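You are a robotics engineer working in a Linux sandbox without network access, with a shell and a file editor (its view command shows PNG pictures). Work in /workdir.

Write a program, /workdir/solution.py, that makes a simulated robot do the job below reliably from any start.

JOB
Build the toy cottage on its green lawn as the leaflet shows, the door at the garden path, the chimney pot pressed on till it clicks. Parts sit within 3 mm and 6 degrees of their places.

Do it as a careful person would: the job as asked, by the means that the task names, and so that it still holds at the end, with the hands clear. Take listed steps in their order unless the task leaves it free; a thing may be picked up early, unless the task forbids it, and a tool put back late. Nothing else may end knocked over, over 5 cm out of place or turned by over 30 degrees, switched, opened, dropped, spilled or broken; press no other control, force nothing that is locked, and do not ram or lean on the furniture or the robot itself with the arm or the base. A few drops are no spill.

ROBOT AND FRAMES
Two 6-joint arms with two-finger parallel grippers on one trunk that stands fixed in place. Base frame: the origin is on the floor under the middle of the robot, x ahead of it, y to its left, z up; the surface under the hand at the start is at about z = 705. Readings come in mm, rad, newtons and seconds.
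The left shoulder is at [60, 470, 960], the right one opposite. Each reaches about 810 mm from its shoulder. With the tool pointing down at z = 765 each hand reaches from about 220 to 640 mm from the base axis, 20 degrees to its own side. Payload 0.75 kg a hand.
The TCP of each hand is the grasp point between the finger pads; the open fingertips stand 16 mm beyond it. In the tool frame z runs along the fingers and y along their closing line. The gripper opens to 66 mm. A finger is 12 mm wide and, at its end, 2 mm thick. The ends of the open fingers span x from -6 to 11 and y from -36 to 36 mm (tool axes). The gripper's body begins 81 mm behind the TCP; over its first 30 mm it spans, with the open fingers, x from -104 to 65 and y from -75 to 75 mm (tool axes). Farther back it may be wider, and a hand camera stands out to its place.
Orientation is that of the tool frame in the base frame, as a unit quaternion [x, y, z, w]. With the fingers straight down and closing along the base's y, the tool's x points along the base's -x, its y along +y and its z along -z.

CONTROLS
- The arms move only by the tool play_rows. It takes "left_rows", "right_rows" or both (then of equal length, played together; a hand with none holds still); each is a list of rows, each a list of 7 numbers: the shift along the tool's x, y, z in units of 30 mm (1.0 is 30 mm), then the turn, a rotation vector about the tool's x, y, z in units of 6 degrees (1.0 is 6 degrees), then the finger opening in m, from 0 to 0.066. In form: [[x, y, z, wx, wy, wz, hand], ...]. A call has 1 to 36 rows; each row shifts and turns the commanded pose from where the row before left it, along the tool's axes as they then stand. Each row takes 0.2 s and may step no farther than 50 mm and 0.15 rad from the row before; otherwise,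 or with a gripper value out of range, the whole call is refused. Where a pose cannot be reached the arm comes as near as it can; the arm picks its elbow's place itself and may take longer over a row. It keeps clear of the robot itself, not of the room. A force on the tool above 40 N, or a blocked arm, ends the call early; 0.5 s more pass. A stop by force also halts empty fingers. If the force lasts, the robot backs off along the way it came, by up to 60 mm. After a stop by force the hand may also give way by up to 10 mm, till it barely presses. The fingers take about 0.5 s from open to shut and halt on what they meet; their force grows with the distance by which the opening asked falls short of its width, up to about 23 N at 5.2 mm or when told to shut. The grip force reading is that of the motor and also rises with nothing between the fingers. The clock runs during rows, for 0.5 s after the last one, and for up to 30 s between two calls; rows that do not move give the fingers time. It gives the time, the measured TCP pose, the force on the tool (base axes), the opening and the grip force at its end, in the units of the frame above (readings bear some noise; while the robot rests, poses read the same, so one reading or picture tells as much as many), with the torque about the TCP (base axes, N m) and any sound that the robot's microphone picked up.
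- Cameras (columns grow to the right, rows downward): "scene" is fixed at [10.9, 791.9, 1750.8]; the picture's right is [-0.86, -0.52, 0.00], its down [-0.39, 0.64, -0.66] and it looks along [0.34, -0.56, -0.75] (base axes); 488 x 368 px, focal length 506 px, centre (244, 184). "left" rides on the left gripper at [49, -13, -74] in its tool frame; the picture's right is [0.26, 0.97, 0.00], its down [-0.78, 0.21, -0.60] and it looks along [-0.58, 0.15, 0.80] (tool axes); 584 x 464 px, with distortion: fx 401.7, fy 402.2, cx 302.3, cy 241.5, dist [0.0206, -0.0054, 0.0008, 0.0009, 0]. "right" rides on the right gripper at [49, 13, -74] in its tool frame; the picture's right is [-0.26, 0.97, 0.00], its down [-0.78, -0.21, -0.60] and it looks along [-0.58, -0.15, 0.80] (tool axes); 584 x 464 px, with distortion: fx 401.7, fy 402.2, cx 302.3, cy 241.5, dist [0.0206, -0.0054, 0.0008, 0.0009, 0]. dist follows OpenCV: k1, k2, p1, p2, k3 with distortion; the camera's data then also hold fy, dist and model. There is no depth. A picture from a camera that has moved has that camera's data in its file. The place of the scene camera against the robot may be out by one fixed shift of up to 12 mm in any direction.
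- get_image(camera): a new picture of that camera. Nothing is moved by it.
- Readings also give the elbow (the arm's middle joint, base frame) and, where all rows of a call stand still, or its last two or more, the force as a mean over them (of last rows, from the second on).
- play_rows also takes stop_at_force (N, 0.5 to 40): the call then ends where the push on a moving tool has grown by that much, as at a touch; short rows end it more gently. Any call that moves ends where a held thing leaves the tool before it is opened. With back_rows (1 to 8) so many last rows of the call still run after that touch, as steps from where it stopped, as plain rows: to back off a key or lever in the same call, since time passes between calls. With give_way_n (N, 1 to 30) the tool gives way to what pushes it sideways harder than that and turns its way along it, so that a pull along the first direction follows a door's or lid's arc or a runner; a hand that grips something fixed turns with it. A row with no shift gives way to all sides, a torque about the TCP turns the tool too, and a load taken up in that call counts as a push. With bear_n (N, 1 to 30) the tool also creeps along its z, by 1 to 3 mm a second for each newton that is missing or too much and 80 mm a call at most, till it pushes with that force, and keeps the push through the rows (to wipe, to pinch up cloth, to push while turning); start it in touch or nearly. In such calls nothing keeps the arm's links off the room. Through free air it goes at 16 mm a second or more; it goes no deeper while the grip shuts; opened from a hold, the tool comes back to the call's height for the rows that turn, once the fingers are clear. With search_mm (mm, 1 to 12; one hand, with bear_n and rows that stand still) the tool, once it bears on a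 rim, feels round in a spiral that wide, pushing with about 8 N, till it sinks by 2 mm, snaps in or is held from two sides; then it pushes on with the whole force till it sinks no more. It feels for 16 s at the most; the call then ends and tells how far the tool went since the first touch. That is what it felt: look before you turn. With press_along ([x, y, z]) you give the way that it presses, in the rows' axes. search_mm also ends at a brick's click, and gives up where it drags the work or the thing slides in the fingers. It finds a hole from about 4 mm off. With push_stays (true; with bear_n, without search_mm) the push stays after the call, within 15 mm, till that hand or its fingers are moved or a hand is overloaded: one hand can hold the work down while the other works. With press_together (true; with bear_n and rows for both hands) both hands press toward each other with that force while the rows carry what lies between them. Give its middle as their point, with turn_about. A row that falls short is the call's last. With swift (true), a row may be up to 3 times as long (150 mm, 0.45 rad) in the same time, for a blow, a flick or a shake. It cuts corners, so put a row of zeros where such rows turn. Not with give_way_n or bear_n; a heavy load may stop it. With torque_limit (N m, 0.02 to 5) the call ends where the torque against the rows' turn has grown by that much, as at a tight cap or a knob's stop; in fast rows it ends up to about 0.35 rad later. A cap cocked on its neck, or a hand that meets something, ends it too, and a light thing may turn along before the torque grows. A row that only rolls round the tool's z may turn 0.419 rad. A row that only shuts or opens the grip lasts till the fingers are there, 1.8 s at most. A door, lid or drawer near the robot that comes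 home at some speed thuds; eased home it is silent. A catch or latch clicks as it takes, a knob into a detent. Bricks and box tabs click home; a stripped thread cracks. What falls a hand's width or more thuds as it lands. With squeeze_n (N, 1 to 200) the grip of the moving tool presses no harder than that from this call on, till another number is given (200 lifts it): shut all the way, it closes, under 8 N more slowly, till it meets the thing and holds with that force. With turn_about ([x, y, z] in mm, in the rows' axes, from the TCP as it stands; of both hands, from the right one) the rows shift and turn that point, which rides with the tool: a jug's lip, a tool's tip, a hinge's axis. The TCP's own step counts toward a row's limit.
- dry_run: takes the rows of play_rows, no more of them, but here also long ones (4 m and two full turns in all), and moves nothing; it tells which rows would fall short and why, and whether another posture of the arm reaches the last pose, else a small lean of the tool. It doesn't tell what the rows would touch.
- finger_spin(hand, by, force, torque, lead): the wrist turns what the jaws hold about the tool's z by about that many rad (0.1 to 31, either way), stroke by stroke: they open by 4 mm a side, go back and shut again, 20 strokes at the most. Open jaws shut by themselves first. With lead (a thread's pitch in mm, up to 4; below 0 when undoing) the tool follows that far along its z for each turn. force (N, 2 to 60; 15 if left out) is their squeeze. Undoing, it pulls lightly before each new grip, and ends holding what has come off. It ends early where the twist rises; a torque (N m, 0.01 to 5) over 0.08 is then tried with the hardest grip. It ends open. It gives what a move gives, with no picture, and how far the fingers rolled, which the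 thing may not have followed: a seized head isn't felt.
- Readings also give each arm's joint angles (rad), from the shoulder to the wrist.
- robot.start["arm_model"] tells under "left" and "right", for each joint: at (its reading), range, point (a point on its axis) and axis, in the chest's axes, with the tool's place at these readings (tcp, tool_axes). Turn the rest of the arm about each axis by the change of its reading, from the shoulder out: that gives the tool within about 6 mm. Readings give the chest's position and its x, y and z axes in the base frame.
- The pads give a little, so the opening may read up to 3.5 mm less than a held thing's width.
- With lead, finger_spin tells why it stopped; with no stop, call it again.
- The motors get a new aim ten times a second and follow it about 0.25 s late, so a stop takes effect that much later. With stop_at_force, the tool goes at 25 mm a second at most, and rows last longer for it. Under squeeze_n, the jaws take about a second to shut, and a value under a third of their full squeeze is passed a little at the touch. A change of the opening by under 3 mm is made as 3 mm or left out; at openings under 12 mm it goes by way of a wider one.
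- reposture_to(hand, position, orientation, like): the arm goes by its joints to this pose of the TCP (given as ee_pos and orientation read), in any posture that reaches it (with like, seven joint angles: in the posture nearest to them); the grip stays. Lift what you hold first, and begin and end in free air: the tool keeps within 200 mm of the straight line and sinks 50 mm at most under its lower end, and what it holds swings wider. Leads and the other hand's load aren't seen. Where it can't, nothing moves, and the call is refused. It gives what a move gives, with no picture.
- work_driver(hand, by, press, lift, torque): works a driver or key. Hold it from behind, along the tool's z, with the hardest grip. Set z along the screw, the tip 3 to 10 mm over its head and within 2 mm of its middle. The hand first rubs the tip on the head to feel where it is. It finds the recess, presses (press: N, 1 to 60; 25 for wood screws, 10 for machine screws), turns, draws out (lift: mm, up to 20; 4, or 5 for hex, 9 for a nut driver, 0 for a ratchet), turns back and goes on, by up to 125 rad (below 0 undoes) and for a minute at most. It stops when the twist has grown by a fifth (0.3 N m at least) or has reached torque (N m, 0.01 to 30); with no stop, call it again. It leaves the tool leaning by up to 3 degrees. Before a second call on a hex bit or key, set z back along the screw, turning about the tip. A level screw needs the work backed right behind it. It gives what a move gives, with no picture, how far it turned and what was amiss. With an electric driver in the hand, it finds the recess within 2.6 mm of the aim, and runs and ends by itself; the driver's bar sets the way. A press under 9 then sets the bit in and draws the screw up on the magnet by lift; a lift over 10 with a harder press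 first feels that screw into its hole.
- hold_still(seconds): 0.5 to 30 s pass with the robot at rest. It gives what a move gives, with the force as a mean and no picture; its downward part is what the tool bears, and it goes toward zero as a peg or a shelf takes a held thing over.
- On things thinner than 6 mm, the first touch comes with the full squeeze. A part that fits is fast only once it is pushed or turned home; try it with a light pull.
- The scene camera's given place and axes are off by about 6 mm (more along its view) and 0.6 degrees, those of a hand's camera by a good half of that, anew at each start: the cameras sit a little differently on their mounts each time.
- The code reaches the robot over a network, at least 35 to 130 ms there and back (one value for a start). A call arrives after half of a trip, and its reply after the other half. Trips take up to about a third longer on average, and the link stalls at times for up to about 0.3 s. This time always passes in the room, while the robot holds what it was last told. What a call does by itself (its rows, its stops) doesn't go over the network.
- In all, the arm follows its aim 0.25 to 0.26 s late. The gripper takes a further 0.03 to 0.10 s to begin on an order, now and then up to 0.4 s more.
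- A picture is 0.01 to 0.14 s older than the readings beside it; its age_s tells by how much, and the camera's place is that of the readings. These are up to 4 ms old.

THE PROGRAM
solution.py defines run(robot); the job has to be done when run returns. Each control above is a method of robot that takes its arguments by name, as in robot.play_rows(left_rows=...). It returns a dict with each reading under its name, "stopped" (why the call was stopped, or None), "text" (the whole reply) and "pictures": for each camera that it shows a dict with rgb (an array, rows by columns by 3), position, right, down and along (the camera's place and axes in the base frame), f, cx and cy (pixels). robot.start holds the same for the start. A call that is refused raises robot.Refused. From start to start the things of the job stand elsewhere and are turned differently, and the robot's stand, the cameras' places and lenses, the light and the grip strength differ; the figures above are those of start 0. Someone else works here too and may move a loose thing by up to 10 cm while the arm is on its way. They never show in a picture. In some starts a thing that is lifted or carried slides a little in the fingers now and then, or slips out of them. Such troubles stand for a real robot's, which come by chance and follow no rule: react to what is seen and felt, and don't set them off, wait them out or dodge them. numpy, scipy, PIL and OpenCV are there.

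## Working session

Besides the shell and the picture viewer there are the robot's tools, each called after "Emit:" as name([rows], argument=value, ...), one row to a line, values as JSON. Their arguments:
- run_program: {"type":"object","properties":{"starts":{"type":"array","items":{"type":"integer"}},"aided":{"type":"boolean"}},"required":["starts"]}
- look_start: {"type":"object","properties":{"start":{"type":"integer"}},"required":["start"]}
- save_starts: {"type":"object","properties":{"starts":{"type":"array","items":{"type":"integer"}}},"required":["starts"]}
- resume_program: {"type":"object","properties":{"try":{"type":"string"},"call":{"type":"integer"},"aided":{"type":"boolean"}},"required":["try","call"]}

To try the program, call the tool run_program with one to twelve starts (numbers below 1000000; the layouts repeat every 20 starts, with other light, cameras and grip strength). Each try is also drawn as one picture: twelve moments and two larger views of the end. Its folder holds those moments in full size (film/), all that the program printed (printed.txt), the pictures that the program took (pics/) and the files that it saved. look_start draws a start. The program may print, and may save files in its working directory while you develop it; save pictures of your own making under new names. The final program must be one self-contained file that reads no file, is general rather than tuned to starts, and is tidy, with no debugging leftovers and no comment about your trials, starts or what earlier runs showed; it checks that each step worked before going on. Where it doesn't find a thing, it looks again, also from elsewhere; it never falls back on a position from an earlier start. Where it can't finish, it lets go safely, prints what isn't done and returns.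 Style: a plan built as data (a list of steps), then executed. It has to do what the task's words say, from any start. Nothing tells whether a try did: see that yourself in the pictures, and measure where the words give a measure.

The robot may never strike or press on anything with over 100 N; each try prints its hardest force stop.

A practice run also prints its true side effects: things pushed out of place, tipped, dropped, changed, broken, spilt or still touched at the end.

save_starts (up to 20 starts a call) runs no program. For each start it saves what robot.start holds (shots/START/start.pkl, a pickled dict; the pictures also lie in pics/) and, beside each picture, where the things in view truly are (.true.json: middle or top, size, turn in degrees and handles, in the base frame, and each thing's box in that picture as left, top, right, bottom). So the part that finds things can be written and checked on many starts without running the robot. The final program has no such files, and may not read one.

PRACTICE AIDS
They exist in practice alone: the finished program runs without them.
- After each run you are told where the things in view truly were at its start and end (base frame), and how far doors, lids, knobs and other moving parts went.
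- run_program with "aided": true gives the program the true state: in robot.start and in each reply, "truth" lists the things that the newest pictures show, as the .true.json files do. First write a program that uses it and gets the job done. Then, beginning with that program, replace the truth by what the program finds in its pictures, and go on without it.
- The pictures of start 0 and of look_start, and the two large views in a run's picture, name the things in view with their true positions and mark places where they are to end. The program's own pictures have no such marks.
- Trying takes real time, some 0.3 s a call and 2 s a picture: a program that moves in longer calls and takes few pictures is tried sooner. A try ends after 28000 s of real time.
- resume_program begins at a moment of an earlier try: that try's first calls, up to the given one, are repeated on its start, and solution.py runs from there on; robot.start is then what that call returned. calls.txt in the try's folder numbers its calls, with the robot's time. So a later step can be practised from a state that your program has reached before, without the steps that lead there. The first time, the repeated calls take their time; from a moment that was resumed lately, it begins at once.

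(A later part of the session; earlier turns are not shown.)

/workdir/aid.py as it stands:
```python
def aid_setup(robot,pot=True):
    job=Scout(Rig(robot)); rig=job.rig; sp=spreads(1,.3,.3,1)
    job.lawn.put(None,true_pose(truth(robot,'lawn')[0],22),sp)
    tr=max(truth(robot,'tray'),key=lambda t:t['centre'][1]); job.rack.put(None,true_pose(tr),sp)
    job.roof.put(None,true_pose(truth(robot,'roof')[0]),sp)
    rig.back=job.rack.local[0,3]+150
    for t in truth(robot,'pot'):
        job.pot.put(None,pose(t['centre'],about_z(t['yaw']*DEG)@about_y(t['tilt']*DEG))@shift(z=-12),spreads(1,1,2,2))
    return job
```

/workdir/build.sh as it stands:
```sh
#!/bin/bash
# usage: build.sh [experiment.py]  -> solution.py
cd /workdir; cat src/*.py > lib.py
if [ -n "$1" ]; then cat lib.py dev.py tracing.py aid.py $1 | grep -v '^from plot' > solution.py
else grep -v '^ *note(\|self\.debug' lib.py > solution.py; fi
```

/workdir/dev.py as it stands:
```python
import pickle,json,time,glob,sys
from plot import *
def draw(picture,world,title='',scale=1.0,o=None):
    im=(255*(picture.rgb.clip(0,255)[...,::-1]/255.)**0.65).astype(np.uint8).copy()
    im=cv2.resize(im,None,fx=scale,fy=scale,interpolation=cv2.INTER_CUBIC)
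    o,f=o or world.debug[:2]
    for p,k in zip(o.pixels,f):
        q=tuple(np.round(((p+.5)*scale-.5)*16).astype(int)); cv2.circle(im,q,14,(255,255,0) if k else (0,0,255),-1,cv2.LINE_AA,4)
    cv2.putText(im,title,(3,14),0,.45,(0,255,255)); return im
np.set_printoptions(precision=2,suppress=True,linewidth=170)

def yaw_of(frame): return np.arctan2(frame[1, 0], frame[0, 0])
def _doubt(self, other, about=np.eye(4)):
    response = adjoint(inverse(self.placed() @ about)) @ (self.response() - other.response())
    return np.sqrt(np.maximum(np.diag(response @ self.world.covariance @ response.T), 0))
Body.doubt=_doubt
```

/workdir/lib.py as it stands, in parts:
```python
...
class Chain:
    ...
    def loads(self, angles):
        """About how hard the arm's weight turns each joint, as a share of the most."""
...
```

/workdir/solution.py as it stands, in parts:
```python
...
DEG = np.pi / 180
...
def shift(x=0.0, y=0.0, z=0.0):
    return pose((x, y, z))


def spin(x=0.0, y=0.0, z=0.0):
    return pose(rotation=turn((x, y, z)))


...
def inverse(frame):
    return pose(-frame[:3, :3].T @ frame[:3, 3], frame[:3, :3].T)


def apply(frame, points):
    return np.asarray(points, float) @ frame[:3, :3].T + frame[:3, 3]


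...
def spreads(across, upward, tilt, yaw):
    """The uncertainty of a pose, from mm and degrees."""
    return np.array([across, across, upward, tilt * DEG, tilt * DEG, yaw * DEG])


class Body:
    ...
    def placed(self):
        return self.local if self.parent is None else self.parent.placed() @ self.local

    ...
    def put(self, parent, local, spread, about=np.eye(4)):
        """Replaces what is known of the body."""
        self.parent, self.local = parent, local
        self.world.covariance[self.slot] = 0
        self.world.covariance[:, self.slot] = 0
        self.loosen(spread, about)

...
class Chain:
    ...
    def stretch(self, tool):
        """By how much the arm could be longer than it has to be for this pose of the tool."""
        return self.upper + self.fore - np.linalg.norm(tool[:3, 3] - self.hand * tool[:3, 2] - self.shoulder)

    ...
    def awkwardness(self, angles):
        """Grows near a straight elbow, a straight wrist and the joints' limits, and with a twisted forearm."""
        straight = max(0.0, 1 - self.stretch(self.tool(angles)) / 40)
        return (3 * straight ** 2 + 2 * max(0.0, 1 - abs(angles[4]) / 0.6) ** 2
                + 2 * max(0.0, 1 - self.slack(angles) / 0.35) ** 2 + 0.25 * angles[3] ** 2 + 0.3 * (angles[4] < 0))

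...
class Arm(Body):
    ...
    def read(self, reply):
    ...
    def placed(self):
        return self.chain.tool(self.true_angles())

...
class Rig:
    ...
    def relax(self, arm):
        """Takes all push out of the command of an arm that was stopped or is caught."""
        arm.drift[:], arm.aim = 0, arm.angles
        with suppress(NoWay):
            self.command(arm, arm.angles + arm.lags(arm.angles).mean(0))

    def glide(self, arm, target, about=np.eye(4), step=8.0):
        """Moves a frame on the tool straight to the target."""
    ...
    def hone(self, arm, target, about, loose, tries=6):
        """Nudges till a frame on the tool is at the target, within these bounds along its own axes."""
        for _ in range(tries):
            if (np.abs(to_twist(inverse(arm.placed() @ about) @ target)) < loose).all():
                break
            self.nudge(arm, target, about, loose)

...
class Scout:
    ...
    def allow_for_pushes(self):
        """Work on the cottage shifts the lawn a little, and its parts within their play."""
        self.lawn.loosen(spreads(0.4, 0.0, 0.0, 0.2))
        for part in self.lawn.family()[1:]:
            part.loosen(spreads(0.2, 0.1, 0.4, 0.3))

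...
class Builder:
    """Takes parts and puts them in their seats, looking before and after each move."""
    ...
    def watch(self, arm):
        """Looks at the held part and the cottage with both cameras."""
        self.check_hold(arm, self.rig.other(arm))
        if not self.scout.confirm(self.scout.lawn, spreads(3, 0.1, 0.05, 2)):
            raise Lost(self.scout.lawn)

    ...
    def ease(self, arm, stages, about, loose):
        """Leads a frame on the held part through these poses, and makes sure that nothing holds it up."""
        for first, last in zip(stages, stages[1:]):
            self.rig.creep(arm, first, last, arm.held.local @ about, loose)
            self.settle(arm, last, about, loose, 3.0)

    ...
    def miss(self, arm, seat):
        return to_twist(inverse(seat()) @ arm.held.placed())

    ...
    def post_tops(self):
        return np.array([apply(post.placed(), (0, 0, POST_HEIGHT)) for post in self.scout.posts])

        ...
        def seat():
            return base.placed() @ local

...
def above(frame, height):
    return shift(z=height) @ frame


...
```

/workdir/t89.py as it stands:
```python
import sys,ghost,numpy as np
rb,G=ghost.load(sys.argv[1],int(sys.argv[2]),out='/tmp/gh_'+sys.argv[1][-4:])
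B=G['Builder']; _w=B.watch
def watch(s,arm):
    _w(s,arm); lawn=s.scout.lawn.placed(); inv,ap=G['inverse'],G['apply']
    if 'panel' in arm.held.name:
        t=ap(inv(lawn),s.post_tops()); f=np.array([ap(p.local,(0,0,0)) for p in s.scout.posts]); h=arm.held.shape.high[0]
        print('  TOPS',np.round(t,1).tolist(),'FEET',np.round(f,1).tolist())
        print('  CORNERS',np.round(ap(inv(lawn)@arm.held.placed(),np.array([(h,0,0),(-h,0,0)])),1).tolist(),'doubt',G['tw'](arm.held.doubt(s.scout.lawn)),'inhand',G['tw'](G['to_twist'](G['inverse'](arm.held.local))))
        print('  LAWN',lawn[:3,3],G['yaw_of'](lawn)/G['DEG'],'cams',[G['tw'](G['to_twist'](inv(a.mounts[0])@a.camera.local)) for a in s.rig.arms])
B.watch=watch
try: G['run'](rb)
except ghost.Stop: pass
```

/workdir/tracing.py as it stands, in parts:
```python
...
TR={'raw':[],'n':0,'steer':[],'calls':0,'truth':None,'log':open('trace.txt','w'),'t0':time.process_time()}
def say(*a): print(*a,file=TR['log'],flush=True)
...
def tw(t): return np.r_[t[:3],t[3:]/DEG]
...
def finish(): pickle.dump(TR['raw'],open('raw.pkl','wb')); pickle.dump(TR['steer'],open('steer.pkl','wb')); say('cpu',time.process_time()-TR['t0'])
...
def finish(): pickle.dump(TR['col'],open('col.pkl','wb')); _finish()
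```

View /workdir/v/m1.png

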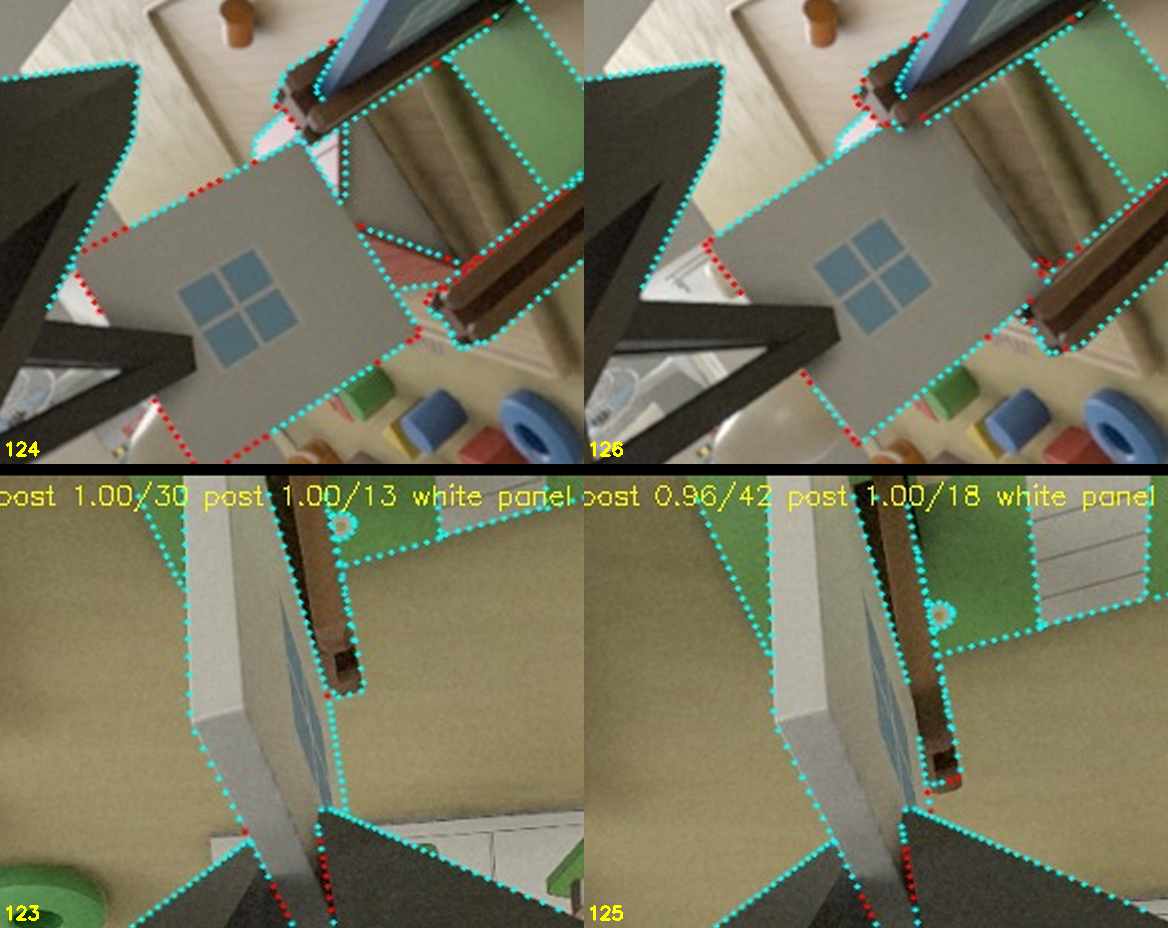

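```bash
cd /workdir && OMP_NUM_THREADS=1 timeout 560 python3 t89.py 048_start6008 410 > /tmp/g6008.txt 2>&1; sed -n '/the door/,$p' /tmp/g6008.txt | grep -v 'ease\|lower' | cut -c1-250; echo; grep -h -B3 '^entered' /tmp/g600[489].txt | grep 'TOPS\|entered' | cut -c1-110
```

```text
===== slide in the door at the path
pickup left 0.4 [   6.52    0.     74.49   -0.   -164.     -0.  ]
  match d142 pic 367 left yellow panel 1.00/83 finger 0.78/86 finger 0.63/80
  match d143 pic 371 left yellow panel 1.00/98 finger 0.78/86 finger 0.50/80
gripped 3.9 [ 0.  0. -0. -0.  0.  0.]
  match d144 pic 377 left yellow panel 0.88/82 finger 0.92/63 finger 0.98/42
put left 0.2 [ -6.42   0.07  73.45 178.1   -0.03  24.72]
vantage [-0.49  0.84  0.99 -0.66  1.32  1.4 ]
   JUMP 384 (np.float64(9.872255488255895), np.float64(0.018237930647016527))
  match d145 pic 384 left lawn 0.95/125 post 0.33/3 post 0.29/13 white panel 0.62/7 yellow panel 0.85/81 blue panel 1.00/28 white panel 1.00/4 roof 0.81/55 finger 0.61/63 finger 1.00/43
  match d146 pic 384 left lawn 0.94/126 post 0.33/3 white panel 0.75/7 yellow panel 0.85/81 blue panel 1.00/28 white panel 1.00/4 roof 0.82/55 finger 0.61/63 finger 1.00/43
   JUMP 385 (np.float64(9.17167880342059), np.float64(0.014021609581085327))
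  match d147 pic 385 right lawn 0.92/159 post 0.93/49 post 0.82/53 post 0.94/16 post 0.78/35 white panel 1.00/11 yellow panel 0.90/86 white panel 1.00/13 finger 0.89/71 finger 0.97/70
  TOPS [[54.8, -40.3, 83.1], [-55.2, -40.2, 83.1], [55.3, 40.1, 83.1], [-55.3, 40.3, 83.0]] FEET [[55.2, -39.9, -15.9], [-55.1, -39.8, -15.9], [55.2, 40.0, -15.9], [-55.1, 40.4, -16.0]]
  CORNERS [[-48.9, -41.4, 106.6], [50.1, -41.6, 105.9]] doubt [0.32 0.25 0.25 0.16 0.22 0.19] inhand [   7.62    0.06   73.19    0.19 -164.07   -0.09]
  LAWN [486.82  81.22 727.14] -7.082302755018667 cams [array([-0.01,  1.61,  2.66,  0.03, -0.14, -0.2 ]), array([ 1.11, -6.24, -2.3 ,  0.21, -0.07, -0.65])]
  match d148 pic 387 left lawn 0.90/118 post 0.67/6 post 0.00/4 white panel 0.53/15 yellow panel 0.87/81 blue panel 1.00/28 roof 0.78/53 finger 0.72/63 finger 1.00/42
  match d149 pic 388 right lawn 0.94/159 post 0.93/49 post 0.81/53 post 0.97/15 post 0.74/26 white panel 1.00/11 yellow panel 0.90/106 white panel 1.00/8 finger 0.87/71 finger 1.00/70
  TOPS [[54.8, -40.3, 83.1], [-55.2, -40.2, 83.1], [55.3, 40.1, 83.1], [-55.3, 40.3, 83.0]] FEET [[55.2, -39.9, -15.9], [-55.1, -39.9, -15.9], [55.3, 40.0, -15.9], [-55.1, 40.4, -16.0]]
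  CORNERS [[-49.2, -41.4, 93.3], [49.6, -41.7, 99.8]] doubt [0.25 0.22 0.21 0.15 0.2  0.16] inhand [   7.41    0.09   73.03    0.27 -164.24   -0.07]
  LAWN [486.74  81.29 727.14] -7.090411864065596 cams [array([-0.02,  1.61,  2.66,  0.03, -0.14, -0.2 ]), array([ 1.11, -6.24, -2.29,  0.22, -0.07, -0.65])]
align 0 [1.07 1.18 7.28 0.03 0.28 0.16]
  match d150 pic 391 left lawn 0.93/120 post 1.00/6 post 0.00/2 white panel 0.64/13 yellow panel 0.85/80 blue panel 1.00/26 roof 0.78/50 finger 0.72/64 finger 0.98/42
  match d151 pic 392 right lawn 0.95/159 post 0.93/49 post 0.80/50 post 0.96/13 post 0.65/22 white panel 1.00/11 yellow panel 0.90/104 white panel 1.00/6 finger 0.87/71 finger 0.96/70
  TOPS [[54.8, -40.3, 83.1], [-55.2, -40.2, 83.1], [55.4, 40.1, 83.1], [-55.3, 40.3, 83.0]] FEET [[55.2, -39.9, -15.9], [-55.1, -39.9, -15.9], [55.2, 40.0, -15.9], [-55.1, 40.4, -16.0]]
  CORNERS [[-48.9, -41.2, 85.7], [49.9, -41.3, 92.3]] doubt [0.24 0.2  0.2  0.14 0.2  0.15] inhand [   7.45    0.1    73.04    0.31 -164.24   -0.05]
  LAWN [486.72  81.34 727.14] -7.099610905602749 cams [array([-0.01,  1.61,  2.66,  0.03, -0.14, -0.19]), array([ 1.12, -6.24, -2.29,  0.22, -0.07, -0.65])]
align 1 [1.22 0.96 0.35 0.11 0.22 0.05]
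  match d152 pic 408 left lawn 0.95/125 post 1.00/2 post 0.13/7 yellow panel 0.86/80 blue panel 0.96/26 roof 0.73/48 finger 0.71/64 finger 0.98/42
  match d153 pic 409 right lawn 0.94/165 post 0.94/50 post 0.88/48 post 0.96/13 post 0.64/13 white panel 0.82/11 yellow panel 0.91/95 white panel 1.00/6 finger 0.86/71 finger 0.97/70
  TOPS [[58.0, -40.1, 83.1], [-56.0, -40.8, 83.1], [56.2, 40.2, 83.1], [-55.4, 40.3, 83.0]] FEET [[55.3, -40.0, -15.8], [-55.2, -39.9, -15.9], [55.3, 40.0, -15.9], [-55.1, 40.4, -16.0]]
  CORNERS [[-50.7, -41.5, 72.5], [48.3, -41.6, 73.3]] doubt [0.26 0.2  0.21 0.14 0.22 0.17] inhand [   7.26    0.1    73.25    0.28 -164.38   -0.03]
  LAWN [486.65  81.31 727.14] -7.125082072175678 cams [array([-0.01,  1.61,  2.66,  0.03, -0.14, -0.19]), array([ 1.12, -6.24, -2.29,  0.21, -0.08, -0.65])]
entered [ 1.19  1.54 72.86  0.08  0.45 -0.01]

entered [ 0.08 -0.34  8.98  0.13  0.    0.27]
entered [-0.22  0.88  5.08  1.72  0.53 -0.31]
entered [ 0.07 -0.13  6.7  -0.1  -0.6   0.12]
entered [-0.29 -0.06  7.25  0.6   0.19 -0.02]
  TOPS [[-56.3, 39.9, 82.8], [-55.6, -39.9, 82.9], [54.5, 40.6, 82.9], [55.4, -39.5, 83.0]] FEET [[-55.6, 40.1
entered [ 0.88 -0.35 72.59  0.14 -0.2   0.18]
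  TOPS [[-55.2, 41.1, 82.7], [-55.3, -42.4, 82.9], [55.1, 40.6, 82.8], [55.2, -39.4, 83.1]] FEET [[-55.4, 40.3
entered [-1.11  0.68 73.19  0.07 -0.24  0.4 ]
entered [-0.3  -0.15  5.62  0.02  0.31  0.14]
entered [ 1.32 -1.39  8.3  -1.25 -0.16 -0.33]
entered [-0.81  0.13  8.84  0.24  0.3  -0.15]
entered [-0.25 -0.05  8.51 -0.03  1.34 -0.03]
  TOPS [[56.1, -39.4, 83.1], [-55.6, -39.8, 83.0], [55.2, 40.8, 83.1], [-55.4, 40.9, 82.9]] FEET [[55.5, -40.1
entered [-0.07 -0.99 72.31  0.28  0.48 -0.07]
  TOPS [[55.4, -39.9, 83.1], [-55.6, -39.8, 83.1], [55.7, 40.6, 83.1], [-55.6, 40.5, 82.9]] FEET [[55.6, -39.9
entered [ 0.4   0.01 72.98  0.26 -0.44 -0.02]
  TOPS [[55.2, -40.0, 83.1], [-55.0, -40.1, 83.1], [55.0, 40.1, 83.1], [-55.4, 40.3, 83.0]] FEET [[55.5, -39.9
entered [ 0.41  0.36 73.04  0.49 -0.14  0.2 ]
  TOPS [[58.0, -40.1, 83.1], [-56.0, -40.8, 83.1], [56.2, 40.2, 83.1], [-55.4, 40.3, 83.0]] FEET [[55.3, -40.0
entered [ 1.19  1.54 72.86  0.08  0.45 -0.01]
entered [-0.46 -0.45  7.46 -1.45  0.31  0.14]
entered [ 0.46 -0.53  6.36  0.07 -1.12 -0.01]
entered [-0.6   0.06 10.78  0.13  1.15  0.22]
entered [ 0.    0.28 11.29  0.06  0.74  0.16]
  TOPS [[55.4, 40.1, 83.0], [55.4, -40.0, 82.9], [-55.3, -39.9, 83.1], [-55.8, 40.1, 83.2]] FEET [[55.4, 40.1,
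entered [-0.62  0.3  71.97  0.51 -0.39 -0.09]
  TOPS [[55.2, 40.0, 83.1], [54.3, -41.8, 82.9], [-54.9, -40.4, 83.2], [-55.2, 40.2, 83.2]] FEET [[55.4, 39.6,
entered [-1.82 -0.45 71.32  0.39 -1.06  0.  ]
  TOPS [[55.3, 40.7, 83.2], [55.0, -40.5, 83.0], [-55.1, -41.1, 83.2], [-54.9, 42.4, 83.3]] FEET [[55.2, 39.9,
entered [ 1.9   0.31 72.69  0.28  0.   -0.19]
```

```bash
cd /workdir && cat > ex21.py <<'E'
TR['quiet']=1
STRAT={'old':((2,2,7),(2,-4.5,7),(-1,-4.5,7),(-1,-6,1.5),(0,-10,0)),
       'straight':((0,2,0),(0,-5,0),(0,-10,0)),
       'mild':((0.5,2,4),(0.5,-3,4),(0.3,-8,4),(0,-10,0)),
       'deep':((1,2,7),(1,-4.5,7),(0.5,-6,1.5),(0,-10,0))}
RNG=np.random.default_rng(int(time.time()))
def trial(self,arm,seat,name,err,rounds):
    panel=arm.held; half=panel.shape.high[0]; rig=self.rig; stages=STRAT[name]
    def pair():
        tops=apply(inverse(seat()),self.post_tops())
        return [tops[np.linalg.norm(tops[:,:2]-(way*half,0),axis=1).argmin()] for way in (1,-1)]
    def gate():
        one,other=pair(); return seat()@shift(*(one+other)/2)@spin(z=(one-other)[1]/(one-other)[0])
    def corner(way,inward,height,rise): return gate()@shift(err[0],err[1])@spin(z=err[2]*DEG)@shift(way*(half-inward),0,height)@spin(y=way*rise/(2*half))
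    way=max((1,-1),key=lambda way: arm.chain.stretch(corner(way,2,3,7)@shift(-way*half)@inverse(panel.local)))
    loose=np.array([0.8,0.4,1.2,0.8*DEG,0.7*DEG,0.4*DEG]); about=shift(way*half)
    target=lambda: corner(way,stages[0][0],3,stages[0][2])
    rig.glide(arm,above(target(),4),panel.local@about)
    self.watch(arm); rig.hone(arm,target(),panel.local@about,1.3*loose,4)
    g=gate(); span0=np.linalg.norm(np.subtract(*pair())[:2])-2*half-11; path=[]; _n=rig.nudge
    def nudge(*a):
        _n(*a); path.append(apply(inverse(g)@panel.placed(),np.array([(way*half,0,0),(-way*half,0,0)]))*(way,1,1))
    rig.nudge=nudge; caught=False
    before=[p.local for p in self.scout.posts]
    try: self.ease(arm,[corner(way,*s) for s in stages],about,loose)
    except Trouble as t: caught=True; say('caught',t)
    finally: del rig.nudge
    if arm.aim is None: rig.relax(arm)
    self.scout.allow_for_pushes(); self.watch(arm)
    span=np.linalg.norm(np.subtract(*pair())[:2])-2*half-11; miss=tw(self.miss(arm,seat)); force=arm.force
    say('TRIAL',json.dumps(dict(name=name,half=half,way=way,err=list(map(float,err)),span0=span0,span=span,caught=caught,miss=miss.tolist(),force=force.tolist(),path=np.round(path,2).tolist(),tops=np.round(apply(inverse(g)@seat(),np.array(pair())),2).tolist())))
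    rig.glide(arm,above(arm.placed(),22),np.eye(4))
    for p,l in zip(self.scout.posts,before): p.put(p.parent,l,spreads(0.3,0.2,0.6,0.8))
_slide=Builder.slide_in
DONE=[]
def slide_in(self,arm,seat):
    if arm.held not in DONE:
        DONE.append(arm.held)
        for k in range(3):
            err=RNG.uniform(-1,1,3)*(1.2,1.7,0.7)
            for name in RNG.permutation(list(STRAT)): trial(self,arm,seat,str(name),err,1)
    return _slide(self,arm,seat)
Builder.slide_in=slide_in
_make=make_plan
def make_plan(scout,builder): return _make(scout,builder)[:11]
_run=run
def run(robot):
  try: _run(robot)
  except Exception:
    import traceback; say(traceback.format_exc()); print('CRASH')
  finally: finish()
E
./build.sh ex21.py && python3 -c "import ast;ast.parse(open('solution.py').read())"
```

```text
(no output)
```

Emit:
run_program(starts=[6004,6008,6009,6010,6011,6012])

```text
start 6004: the program ran to its end; ended at 1355 s after 1399 calls; force stops 0; side effects: none; picture: runs/058_start6004/film.png
truly, at the start (base frame, mm): cottage lawn middle [346.0, -18.0, 716.0], turned 109.0 degrees; grooved corner post middle [297.0, 200.0, 760.0], turned -95.0 degrees; grooved corner post middle [349.0, 196.0, 760.0], turned -95.0 degrees; grooved corner post middle [401.0, 192.0, 760.0], turned -95.0 degrees; grooved corner post middle [452.0, 188.0, 760.0], turned -95.0 degrees; cottage blue window panel middle [413.0, 331.0, 748.0], turned -95.0 degrees; cottage short side panel middle [305.0, 340.0, 748.0], turned -95.0 degrees; cottage short side panel middle [467.0, 327.0, 748.0], turned -95.0 degrees; cottage yellow door panel middle [359.0, 336.0, 748.0], turned -95.0 degrees; cottage roof middle [415.0, -283.0, 752.0], turned -79.0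 degrees; chimney pot middle [298.0, -302.0, 720.0], turned -56.0 degrees; wooden play tray middle [382.0, 289.0, 716.0], turned -95.0 degrees; leaflet middle [693.0, 143.0, 838.0], turned -86.0 degrees; teal fish ball middle [778.0, 534.0, 756.0], turned -90.0 degrees; top grey drawer middle [374.0, 436.0, 567.0], slid to 0.0 (shut 0.0, open 296.0)
truly, at the end (base frame, mm): cottage lawn middle [341.0, -19.0, 716.0], turned 108.0 degrees; grooved corner post middle [321.0, -84.0, 760.0], turned 18.0 degrees; grooved corner post middle [397.0, -59.0, 760.0], turned 18.0 degrees; grooved corner post middle [286.0, 21.0, 760.0], turned -162.0 degrees; grooved corner post middle [362.0, 46.0, 760.0], turned -72.0 degrees; cottage blue window panel middle [304.0, -32.0, 765.0], turned -71.0 degrees; cottage short side panel middle [358.0, -72.0, 765.0], turned -162.0 degrees; cottage short side panel middle [324.0, 33.0, 765.0], turned -161.0 degrees; cottage yellow door panel middle [380.0, -7.0, 765.0], turned -72.0 degrees; cottage roof middle [415.0, -283.0, 752.0], turned -79.0 degrees; chimney pot middle [296.0, -303.0, 720.0], turned -133.0 degrees; wooden play tray middle [394.0, -307.0, 712.0], turned -93.0 degrees; wooden play tray middle [382.0, 289.0, 716.0], turned -95.0 degrees; green hexagon block middle [608.0, -449.0, 724.0], turned -39.0 degrees; blue cylinder block middle [608.0, -343.0, 724.0], turned -73.0 degrees; yellow triangle block middle [635.0, -393.0, 724.0], turned -56.0 degrees
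truly, parts that move: top grey drawer slides from 0 (shut) to 296 (open) mm: 0 at the start, 0 to 0 on the way, 0 at the end; left birch drawer slides from 0 (shut) to 304 (open) mm: 0 at the start, 0 to 0 on the way, 0 at the end; middle birch drawer slides from 0 (shut) to 304 (open) mm: 0 at the start, 0 to 0 on the way, 0 at the end
post: the post stands on the rim of its socket
white panel: the white panel is caught
white panel: the white panel is not held as it has to be
The cottage is built.

start 6008: the program ran to its end; ended at 1086 s after 1184 calls; force stops 0; side effects: none; picture: runs/058_start6008/film.png
truly, at the start (base frame, mm): cottage lawn middle [484.0, 81.0, 716.0], turned -7.0 degrees; grooved corner post middle [407.0, 285.0, 760.0], turned -90.0 degrees; grooved corner post middle [459.0, 285.0, 760.0], turned -90.0 degrees; grooved corner post middle [511.0, 285.0, 760.0], turned -90.0 degrees; grooved corner post middle [563.0, 285.0, 760.0], turned -90.0 degrees; cottage blue window panel middle [512.0, 425.0, 748.0], turned -90.0 degrees; cottage short side panel middle [404.0, 425.0, 748.0], turned -90.0 degrees; cottage short side panel middle [566.0, 425.0, 748.0], turned -90.0 degrees; cottage yellow door panel middle [458.0, 425.0, 748.0], turned -90.0 degrees; cottage roof middle [488.0, -182.0, 752.0], turned -71.0 degrees; chimney pot middle [393.0, -326.0, 720.0], turned 128.0 degrees; wooden play tray middle [470.0, -208.0, 712.0], turned -85.0 degrees; wooden play tray middle [485.0, 380.0, 716.0], turned -90.0 degrees; left birch drawer middle [481.0, 94.0, 591.0], slid to 0.0 (shut 0.0, open 304.0)
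truly, at the end (base frame, mm): cottage lawn middle [484.0, 81.0, 716.0], turned -7.0 degrees; grooved corner post middle [534.0, 34.0, 760.0], turned 173.0 degrees; grooved corner post middle [425.0, 48.0, 760.0], turned -98.0 degrees; grooved corner post middle [435.0, 128.0, 760.0], turned -97.0 degrees; grooved corner post middle [544.0, 114.0, 760.0], turned -98.0 degrees; cottage blue window panel middle [490.0, 121.0, 765.0], turned 172.0 degrees; cottage short side panel middle [539.0, 74.0, 765.0], turned -97.0 degrees; cottage short side panel middle [430.0, 89.0, 765.0], turned -98.0 degrees; cottage yellow door panel middle [480.0, 40.0, 765.0], turned 173.0 degrees; cottage roof middle [488.0, -182.0, 752.0], turned -71.0 degrees; chimney pot middle [393.0, -326.0, 720.0], turned 128.0 degrees; wooden play tray middle [484.0, 380.0, 716.0], turned -90.0 degrees; wooden play tray middle [470.0, -208.0, 712.0], turned -85.0 degrees; glockenspiel mallet middle [612.0, -520.0, 713.0], turned -90.0 degrees
truly, parts that move: left birch drawer slides from 0 (shut) to 304 (open) mm: 0 at the start, 0 to 0 on the way, 0 at the end; top grey drawer slides from 0 (shut) to 296 (open) mm: 0 at the start, 0 to 0 on the way, 0 at the end; middle birch drawer slides from 0 (shut) to 304 (open) mm: 0 at the start, 0 to 0 on the way, 0 at the end
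The cottage is built.

start 6009: the program ran to its end; ended at 863 s after 841 calls; force stops 0; side effects: none; picture: runs/058_start6009/film.png
truly, at the start (base frame, mm): cottage lawn middle [520.0, -3.0, 716.0], turned -77.0 degrees; grooved corner post middle [417.0, 200.0, 760.0], turned -86.0 degrees; grooved corner post middle [469.0, 203.0, 760.0], turned -86.0 degrees; grooved corner post middle [521.0, 207.0, 760.0], turned -86.0 degrees; grooved corner post middle [573.0, 210.0, 760.0], turned -86.0 degrees; cottage blue window panel middle [513.0, 347.0, 748.0], turned -86.0 degrees; cottage short side panel middle [405.0, 340.0, 748.0], turned -86.0 degrees; cottage short side panel middle [566.0, 350.0, 748.0], turned -86.0 degrees; cottage yellow door panel middle [459.0, 343.0, 748.0], turned -86.0 degrees; cottage roof middle [438.0, -252.0, 752.0], turned 12.0 degrees; chimney pot middle [436.0, -489.0, 715.0], turned -118.0 degrees; wooden play tray middle [489.0, 300.0, 716.0], turned -86.0 degrees; wooden play tray middle [473.0, -297.0, 712.0], turned -87.0 degrees; blue stacking ring middle [685.0, -220.0, 714.0], turned -90.0 degrees; left birch drawer middle [481.0, -6.0, 591.0], slid to 0.0 (shut 0.0, open 304.0); leaflet middle [805.0, 140.0, 838.0], turned -95.0 degrees
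truly, at the end (base frame, mm): cottage lawn middle [520.0, -3.0, 716.0], turned -77.0 degrees; grooved corner post middle [571.0, -48.0, 760.0], turned 103.0 degrees; grooved corner post middle [493.0, -66.0, 760.0], turned -77.0 degrees; grooved corner post middle [469.0, 42.0, 760.0], turned -77.0 degrees; grooved corner post middle [547.0, 59.0, 760.0], turned -77.0 degrees; cottage blue window panel middle [559.0, 6.0, 765.0], turned -77.0 degrees; cottage short side panel middle [529.0, -112.0, 727.0], turned 5.0 degrees; cottage short side panel middle [565.0, 350.0, 748.0], turned -86.0 degrees; cottage yellow door panel middle [457.0, 343.0, 748.0], turned -86.0 degrees; cottage roof middle [441.0, -249.0, 752.0], turned 12.0 degrees; chimney pot middle [436.0, -489.0, 715.0], turned -118.0 degrees; wooden play tray middle [475.0, -295.0, 712.0], turned -87.0 degrees; wooden play tray middle [487.0, 300.0, 716.0], turned -86.0 degrees; middle birch drawer middle [481.0, -428.0, 591.0], slid to 0.0 (shut 0.0, open 304.0)
truly, parts that move: left birch drawer slides from 0 (shut) to 304 (open) mm: 0 at the start, 0 to 0 on the way, 0 at the end; middle birch drawer slides from 0 (shut) to 304 (open) mm: 0 at the start, 0 to 0 on the way, 0 at the end; top grey drawer slides from 0 (shut) to 296 (open) mm: 0 at the start, 0 to 0 on the way, 0 at the end
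white panel: the white panel has not gone in
white panel: the white panel is not held as it has to be
white panel: no hand reaches both the white panel and its place
white panel: no hand reaches both the white panel and its place
white panel: no hand reaches both the white panel and its place
white panel: no hand reaches both the white panel and its place
white panel: no hand reaches both the white panel and its place
Gave up: no hand reaches both the white panel and its place.
Not done: slide in one side wall; slide in the other side wall; slide in the door at the path

start 6010: the program ran to its end; ended at 1125 s after 1174 calls; force stops 0; side effects: none; picture: runs/058_start6010/film.png
truly, at the start (base frame, mm): cottage lawn middle [439.0, 127.0, 716.0], turned -158.0 degrees; grooved corner post middle [362.0, 322.0, 760.0], turned -89.0 degrees; grooved corner post middle [414.0, 323.0, 760.0], turned -89.0 degrees; grooved corner post middle [466.0, 324.0, 760.0], turned -89.0 degrees; grooved corner post middle [518.0, 325.0, 760.0], turned -89.0 degrees; cottage blue window panel middle [465.0, 464.0, 748.0], turned -89.0 degrees; cottage short side panel middle [357.0, 462.0, 748.0], turned -89.0 degrees; cottage short side panel middle [519.0, 465.0, 748.0], turned -89.0 degrees; cottage yellow door panel middle [411.0, 463.0, 748.0], turned -89.0 degrees; cottage roof middle [452.0, -139.0, 752.0], turned 54.0 degrees; chimney pot middle [442.0, -289.0, 720.0], turned -90.0 degrees; wooden play tray middle [455.0, -166.0, 712.0], turned -90.0 degrees; wooden play tray middle [438.0, 419.0, 716.0], turned -89.0 degrees; left birch drawer middle [431.0, 144.0, 591.0], slid to 0.0 (shut 0.0, open 304.0); blue stacking ring middle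 [635.0, -70.0, 714.0], turned -90.0 degrees
truly, at the end (base frame, mm): cottage lawn middle [439.0, 127.0, 716.0], turned -158.0 degrees; grooved corner post middle [404.0, 69.0, 760.0], turned -158.0 degrees; grooved corner post middle [506.0, 111.0, 760.0], turned -68.0 degrees; grooved corner post middle [374.0, 143.0, 760.0], turned -158.0 degrees; grooved corner post middle [475.0, 185.0, 760.0], turned -68.0 degrees; cottage blue window panel middle [454.0, 90.0, 765.0], turned -158.0 degrees; cottage short side panel middle [389.0, 106.0, 765.0], turned -68.0 degrees; cottage short side panel middle [491.0, 147.0, 765.0], turned -68.0 degrees; cottage yellow door panel middle [425.0, 164.0, 765.0], turned -158.0 degrees; cottage roof middle [452.0, -139.0, 752.0], turned 54.0 degrees; chimney pot middle [442.0, -289.0, 720.0], turned -90.0 degrees; wooden play tray middle [439.0, 419.0, 716.0], turned -89.0 degrees; glockenspiel mallet middle [562.0, -470.0, 713.0], turned -90.0 degrees; wooden play tray middle [455.0, -166.0, 712.0], turned -90.0 degrees; toy glockenspiel middle [650.0, -470.0, 718.0], turned -90.0 degrees; green hexagon block middle [658.0, -299.0, 724.0], turned -39.0 degrees
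truly, parts that move: left birch drawer slides from 0 (shut) to 304 (open) mm: 0 at the start, 0 to 0 on the way, 0 at the end; top grey drawer slides from 0 (shut) to 296 (open) mm: 0 at the start, 0 to 0 on the way, 0 at the end; middle birch drawer slides from 0 (shut) to 304 (open) mm: 0 at the start, 0 to 0 on the way, 0 at the end
The cottage is built.

start 6011: the program ran to its end; ended at 1196 s after 1248 calls; force stops 0; side effects: none; picture: runs/058_start6011/film.png
truly, at the start (base frame, mm): cottage lawn middle [314.0, -53.0, 716.0], turned -100.0 degrees; grooved corner post middle [260.0, 173.0, 760.0], turned -91.0 degrees; grooved corner post middle [312.0, 171.0, 760.0], turned -91.0 degrees; grooved corner post middle [364.0, 170.0, 760.0], turned -91.0 degrees; grooved corner post middle [416.0, 169.0, 760.0], turned -91.0 degrees; cottage blue window panel middle [368.0, 310.0, 748.0], turned -91.0 degrees; cottage short side panel middle [260.0, 313.0, 748.0], turned -91.0 degrees; cottage short side panel middle [422.0, 309.0, 748.0], turned -91.0 degrees; cottage yellow door panel middle [314.0, 311.0, 748.0], turned -91.0 degrees; cottage roof middle [280.0, -311.0, 752.0], turned -96.0 degrees; chimney pot middle [332.0, -442.0, 720.0], turned 17.0 degrees; wooden play tray middle [340.0, 266.0, 716.0], turned -91.0 degrees; leaflet middle [657.0, 142.0, 838.0], turned -83.0 degrees; wooden play tray middle [322.0, -345.0, 712.0], turned -88.0 degrees; blue stacking ring middle [535.0, -220.0, 714.0], turned -90.0 degrees; green stacking ring middle [615.0, -165.0, 714.0], turned -90.0 degrees
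truly, at the end (base frame, mm): cottage lawn middle [314.0, -52.0, 716.0], turned -99.0 degrees; grooved corner post middle [345.0, -113.0, 760.0], turned -9.0 degrees; grooved corner post middle [267.0, -100.0, 760.0], turned -8.0 degrees; grooved corner post middle [283.0, 9.0, 760.0], turned -99.0 degrees; grooved corner post middle [363.0, -4.0, 760.0], turned -99.0 degrees; cottage blue window panel middle [354.0, -59.0, 765.0], turned -99.0 degrees; cottage short side panel middle [306.0, -106.0, 765.0], turned 171.0 degrees; cottage short side panel middle [324.0, 2.0, 765.0], turned 170.0 degrees; cottage yellow door panel middle [275.0, -45.0, 765.0], turned -99.0 degrees; cottage roof middle [280.0, -311.0, 752.0], turned -96.0 degrees; chimney pot middle [332.0, -442.0, 720.0], turned 17.0 degrees; wooden play tray middle [322.0, -345.0, 712.0], turned -88.0 degrees; wooden play tray middle [340.0, 266.0, 716.0], turned -91.0 degrees; green hexagon block middle [558.0, -449.0, 724.0], turned -39.0 degrees; blue cylinder block middle [558.0, -343.0, 724.0], turned -73.0 degrees; yellow triangle block middle [585.0, -393.0, 724.0], turned -56.0 degrees
The cottage is built.

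start 6012: the program ran to its end; ended at 1154 s after 1185 calls; force stops 0; side effects: none; picture: runs/058_start6012/film.png
truly, at the start (base frame, mm): cottage lawn middle [473.0, 45.0, 716.0], turned 77.0 degrees; grooved corner post middle [407.0, 285.0, 760.0], turned -90.0 degrees; grooved corner post middle [459.0, 285.0, 760.0], turned -90.0 degrees; grooved corner post middle [511.0, 285.0, 760.0], turned -90.0 degrees; grooved corner post middle [563.0, 285.0, 760.0], turned -90.0 degrees; cottage blue window panel middle [512.0, 425.0, 748.0], turned -90.0 degrees; cottage short side panel middle [404.0, 425.0, 748.0], turned -90.0 degrees; cottage short side panel middle [566.0, 425.0, 748.0], turned -90.0 degrees; cottage yellow door panel middle [458.0, 425.0, 748.0], turned -90.0 degrees; cottage roof middle [519.0, -215.0, 752.0], turned -100.0 degrees; chimney pot middle [388.0, -162.0, 720.0], turned -144.0 degrees; wooden play tray middle [485.0, 380.0, 716.0], turned -90.0 degrees
truly, at the end (base frame, mm): cottage lawn middle [473.0, 45.0, 716.0], turned 77.0 degrees; grooved corner post middle [499.0, -18.0, 760.0], turned 167.0 degrees; grooved corner post middle [421.0, 0.0, 760.0], turned -103.0 degrees; grooved corner post middle [524.0, 89.0, 760.0], turned -103.0 degrees; grooved corner post middle [446.0, 107.0, 760.0], turned -103.0 degrees; cottage blue window panel middle [434.0, 53.0, 765.0], turned -103.0 degrees; cottage short side panel middle [460.0, -9.0, 765.0], turned 166.0 degrees; cottage short side panel middle [485.0, 98.0, 765.0], turned 168.0 degrees; cottage yellow door panel middle [513.0, 36.0, 765.0], turned -103.0 degrees; cottage roof middle [519.0, -215.0, 752.0], turned -100.0 degrees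; chimney pot middle [388.0, -162.0, 720.0], turned -144.0 degrees; wooden play tray middle [486.0, 380.0, 716.0], turned -90.0 degrees; wooden play tray middle [485.0, -245.0, 712.0], turned -92.0 degrees; glockenspiel mallet middle [612.0, -520.0, 713.0], turned -90.0 degrees; middle birch drawer middle [481.0, -328.0, 591.0], slid to 0.0 (shut 0.0, open 304.0)
truly, parts that move: middle birch drawer slides from 0 (shut) to 304 (open) mm: 0 at the start, 0 to 0 on the way, 0 at the end; left birch drawer slides from 0 (shut) to 304 (open) mm: 0 at the start, 0 to 0 on the way, 0 at the end; top grey drawer slides from 0 (shut) to 296 (open) mm: 0 at the start, 0 to 0 on the way, 0 at the end
The cottage is built.
```

```bash
cd /workdir && cat > t90.py <<'E'
import glob,json,sys,numpy as np
np.set_printoptions(precision=2,suppress=True,linewidth=170)
T=[]
for f in sorted(sum([glob.glob('runs/%s*/trace.txt'%r) for r in sys.argv[1:]],[])):
    for l in open(f):
        if l.startswith('TRIAL'): T.append(dict(json.loads(l[6:]),run=f[5:18]))
print(len(T))
for name in sorted({t['name'] for t in T}):
    S=[t for t in T if t['name']==name]; sp=np.array([t['span'] for t in S])
    print(name,len(S),'caught',sum(t['caught'] for t in S),'high',sum(t['miss'][2]>77 for t in S),'splay>2.2',(sp>2.2).sum(),'nudges %.1f'%np.mean([len(t['path']) for t in S]),np.histogram(sp,[-9,-1,0,.5,1,1.5,2,2.5,3,3.5,4,9])[0],'track',np.std([np.array(t['miss'][:2])-t['err'][:2] for t in S],0))
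for t in T:
    if t['caught'] or t['span']>1.8 or t['miss'][2]>77: print(t['run'],t['name'],t['half'],t['way'],'err',np.array(t['err']),'span %.1f %.1f'%(t['span0'],t['span']),t['caught'],np.array(t['miss']),len(t['path']))
E
python3 t90.py 058
```

```text
264
deep 66 caught 0 high 2 splay>2.2 4 nudges 8.7 [ 0  9 16 24 10  2  2  1  0  2  0] track [2.38 0.7 ]
mild 66 caught 0 high 1 splay>2.2 3 nudges 8.7 [ 0  5 17 25 11  5  1  0  0  1  1] track [2.05 0.85]
old 66 caught 0 high 0 splay>2.2 3 nudges 10.7 [ 0  3 15 31  9  5  0  0  1  1  1] track [1.7  0.71]
straight 66 caught 0 high 3 splay>2.2 4 nudges 7.2 [ 0  7 15 21 13  4  3  2  0  1  0] track [2.49 0.9 ]
058_start6004 old 34.5 -1 err [-0.42  1.53 -0.35] span 0.1 3.6 False [-1.52  1.79 72.31 -0.07 -0.38 -0.87] 11
058_start6004 straight 34.5 -1 err [-0.42  1.53 -0.35] span -0.2 -0.1 False [-7.82  1.62 78.35  1.05  9.68 -1.19] 9
058_start6004 straight 34.5 -1 err [-0.16  0.78 -0.49] span -0.3 -0.4 False [-6.36  2.27 77.54  0.14  8.4  -1.24] 9
058_start6004 deep 34.5 -1 err [-0.16  0.78 -0.49] span -0.4 -0.4 False [-10.06   1.7   78.39   0.86  10.02  -1.81] 12
058_start6004 straight 34.5 1 err [-0.99  0.88 -0.55] span 0.3 2.7 False [-2.12  1.45 72.35 -0.03  0.66 -1.07] 7
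058_start6008 mild 49.5 1 err [-1.04  0.77  0.14] span 1.2 3.9 False [-10.34   1.25  75.96   0.38  10.34   0.02] 10
058_start6009 old 49.5 -1 err [-1.19 -0.85 -0.6 ] span 0.0 4.2 False [-1.71 -1.08 71.64  0.5  -0.39 -0.64] 10
058_start6009 mild 49.5 -1 err [-1.19 -0.85 -0.6 ] span 0.4 2.4 False [-2.55 -0.22 70.6   0.21 -0.6  -0.81] 8
058_start6009 deep 49.5 -1 err [ 0.88  0.69 -0.57] span 0.4 3.8 False [ 1.47  1.33 75.14  0.23 -0.66 -1.17] 8
058_start6009 mild 34.5 -1 err [-0.42  1.53 -0.35] span 0.4 0.5 False [ 7.32  4.01 77.69  0.54 -9.71 -0.03] 12
058_start6009 deep 34.5 -1 err [-0.42  1.53 -0.35] span 0.4 2.4 False [-2.71  1.39 70.75  0.76 -1.02 -0.58] 9
058_start6009 old 34.5 -1 err [-0.42  1.53 -0.35] span 0.3 3.4 False [-0.15  0.22 73.73  0.59 -0.94 -0.85] 11
058_start6009 straight 34.5 -1 err [-0.18 -1.6   0.62] span -0.0 -0.2 False [ 14.86   2.68  78.15  -0.03 -10.38   0.05] 9
058_start6010 deep 34.5 -1 err [-0.99  0.88 -0.55] span 0.1 2.5 False [-0.7   2.24 73.16  0.23 -0.38  0.54] 9
058_start6010 straight 34.5 -1 err [ 0.99  0.78 -0.27] span 0.9 1.9 False [ 2.38  1.48 74.26  0.   -0.2  -0.1 ] 7
058_start6011 straight 49.5 -1 err [ 0.7  -0.31 -0.2 ] span 0.5 2.0 False [ 2.16 -0.34 72.3   0.11 -0.34 -0.4 ] 7
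058_start6011 mild 49.5 -1 err [ 0.49  1.3  -0.53] span 1.8 4.9 False [10.21  4.88 76.66  0.33 -8.52 -1.42] 10
058_start6011 straight 49.5 -1 err [ 0.76 -0.43  0.26] span 0.4 2.1 False [-6.05 -0.74 74.6   2.1   5.39  0.05] 8
058_start6011 deep 34.5 1 err [-1.08 -0.54  0.14] span 0.9 1.0 False [-12.39   0.34  78.78   0.02  11.09   0.43] 14
058_start6011 old 34.5 1 err [ 0.94  0.74 -0.11] span 1.1 2.0 False [ 0.65  0.58 72.83  0.39  0.33  0.63] 11
058_start6011 deep 34.5 1 err [ 0.94  0.74 -0.11] span 1.3 1.9 False [ 0.66  0.98 73.45  0.07  0.46  0.47] 9
058_start6011 straight 34.5 1 err [ 0.94  0.74 -0.11] span 1.2 2.6 False [ 1.35  0.3  74.46 -0.16 -0.23  0.57] 7
058_start6012 straight 49.5 -1 err [ 0.7  -0.31 -0.2 ] span 1.0 2.3 False [ 2.09 -0.77 73.8   0.01  0.03 -0.43] 7
058_start6012 deep 49.5 -1 err [ 0.7  -0.31 -0.2 ] span 0.9 2.0 False [ 2.03  0.06 73.55  0.18 -0.31 -0.56] 8
058_start6012 deep 49.5 -1 err [ 0.49  1.3  -0.53] span 1.2 4.0 False [ 1.58  1.5  73.75  0.15 -0.21 -1.15] 8
058_start6012 straight 34.5 1 err [-0.47  0.49  0.69] span 0.4 3.7 False [-1.    1.81 71.89 -0.12 -0.45  0.6 ] 7
```

```bash
cd /workdir && cat > t91.py <<'E'
import glob,json,sys,numpy as np,cv2
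np.set_printoptions(precision=2,suppress=True,linewidth=170)
T=[]
for f in sorted(sum([glob.glob('runs/%s*/trace.txt'%r) for r in sys.argv[1:]],[])):
    for l in open(f):
        if l.startswith('TRIAL'): T.append(dict(json.loads(l[6:]),run=f[5:18]))
im=np.full((700,1400,3),255,np.uint8)
def px(k,o,y): return int(350+700*k+o*80),int(350-y*80)
for k in (0,1):
    for g in range(-4,5):
        cv2.line(im,px(k,g,-4),px(k,g,4),(200,200,200) if g else (0,0,0)); cv2.line(im,px(k,-4,g),px(k,4,g),(200,200,200) if g else (0,0,0))
    cv2.putText(im,['first','second'][k]+' corner: outward ->, lateral ^',(20+700*k,20),0,.6,(0,0,0))
for t in T:
    P=np.array(t['path']); at=[]
    for k in (0,1):
        z=P[:,k,2]; i=np.argmax(z<-1.0); p=P[i,k] if i==0 else P[i-1,k]+(P[i,k]-P[i-1,k])*(z[i-1]+1)/(z[i-1]-z[i])
        at.append(((p[0]*(1,-1)[k]-t['half']),p[1]))
    pitch=t['miss'][4]*t['way']; t['at']=at
    kind='turn' if abs(pitch)>3 else 'splay' if t['span']>3 else 'maybe' if t['span']>2.2 else 'ok'
    if kind!='ok': print(t['run'],t['name'],kind,'pitch %.1f span %.1f'%(pitch,t['span']),np.array(at).ravel(),'tops',np.array(t['tops'])[::t['way'],:2].ravel())
    for k in (0,1):
        c={'ok':(0,170,0),'splay':(0,0,255),'maybe':(0,170,255),'turn':(255,0,0)}[kind]
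        if kind=='turn' and (pitch>0)==(k==0): c=(255,200,200)
        cv2.circle(im,px(k,*at[k]),3 if kind=='ok' else 7,c,-1)
for name in sorted({t['name'] for t in T}):
    A=np.array([np.array(t['at']).ravel()-(t['err'][0]*t['way'],t['err'][1]+t['err'][2]*.01745*t['half']*t['way'],-t['err'][0]*t['way'],t['err'][1]-t['err'][2]*.01745*t['half']*t['way']) for t in T if t['name']==name]); print(name,A.mean(0),A.std(0))
cv2.imwrite('v/m1.png',im)
E
python3 t91.py 058
```

```text
058_start6004 deep turn pitch 10.2 span 1.4 [-1.55  0.67  1.92  1.17] tops [-54.88  -0.25  56.5    0.31]
058_start6004 old splay pitch 0.4 span 3.6 [-0.68  1.16 -2.15  1.19] tops [-41.2    0.73  42.4   -0.46]
058_start6004 straight turn pitch -9.7 span -0.1 [-1.63  2.01  1.9   1.12] tops [-39.84   0.04  40.06   0.09]
058_start6004 straight turn pitch -8.4 span -0.4 [-1.84  2.55  1.6   2.18] tops [-40.06   0.21  39.51   0.03]
058_start6004 deep turn pitch -10.0 span -0.4 [-1.88  1.46  1.69  1.38] tops [-39.91   0.04  39.66  -0.26]
058_start6004 straight maybe pitch 0.7 span 2.7 [-1.47  1.97  1.26  2.96] tops [ 40.25   0.51 -42.46   0.67]
058_start6008 mild turn pitch 10.3 span 3.9 [-0.77  0.77  2.28  0.6 ] tops [ 55.38  -0.06 -58.48   2.73]
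058_start6009 old splay pitch 0.4 span 4.2 [-0.18 -0.78 -2.94 -1.88] tops [-56.63  -0.6   57.58  -0.16]
058_start6009 mild maybe pitch 0.6 span 2.4 [ 0.84  0.15 -0.87 -0.83] tops [-57.21  -0.6   55.17  -0.53]
058_start6009 deep splay pitch 0.7 span 3.8 [-1.76  1.39  1.58  0.05] tops [-57.93  -0.7   55.88   0.09]
058_start6009 mild turn pitch 9.7 span 0.5 [1.38 0.98 1.7  3.49] tops [-40.2    0.15  40.26  -0.04]
058_start6009 deep maybe pitch 1.0 span 2.4 [ 0.34  1.11 -0.52  0.79] tops [-42.06   1.57  40.39   0.68]
058_start6009 old splay pitch 0.9 span 3.4 [-1.62  1.09 -0.37  0.25] tops [-43.21   1.54  40.14   0.18]
058_start6009 straight turn pitch 10.4 span -0.2 [-0.54 -1.12  0.63 -0.25] tops [-39.53   0.14  40.29   0.07]
058_start6010 deep maybe pitch 0.4 span 2.5 [ 0.8   1.17 -0.63  0.79] tops [-40.61   1.2   41.93   0.53]
058_start6011 mild turn pitch 8.5 span 4.9 [-1.79  1.14  2.49  2.16] tops [-55.29  -0.87  59.6    0.02]
058_start6011 old turn pitch 9.8 span 1.7 [-0.45 -3.68  1.    1.19] tops [-55.6   -0.31  56.05   0.18]
058_start6011 straight turn pitch -5.4 span 2.1 [ 2.76 -3.13 -2.8  -3.18] tops [-57.1    0.75  55.01  -0.17]
058_start6011 deep turn pitch 11.1 span 1.0 [-2.43 -1.33  0.85  0.47] tops [ 40.29   0.75 -40.7   -0.2 ]
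058_start6011 straight maybe pitch -0.2 span 2.6 [ 1.27  1.13 -1.24  1.52] tops [ 41.99   0.45 -40.57  -0.23]
058_start6012 straight maybe pitch -0.0 span 2.3 [-1.14  1.32  0.94  0.42] tops [-55.66   0.19  56.61   0.33]
058_start6012 deep splay pitch 0.2 span 4.0 [-2.1   2.36  1.15  0.68] tops [-58.2   -2.41  55.76   0.08]
058_start6012 straight splay pitch -0.5 span 3.7 [-1.46  1.8   1.44  0.91] tops [ 42.81   0.85 -40.87   0.14]
deep [-0.92 -0.1   0.39  0.01] [0.66 0.72 0.52 0.53]
mild [-0.33 -0.02  0.34 -0.07] [0.66 0.68 0.74 0.63]
old [-1.82 -0.27 -1.2  -0.08] [0.76 0.75 0.5  0.55]
straight [ 0.06 -0.02 -0.1  -0.05] [0.89 0.83 0.92 0.88]
```

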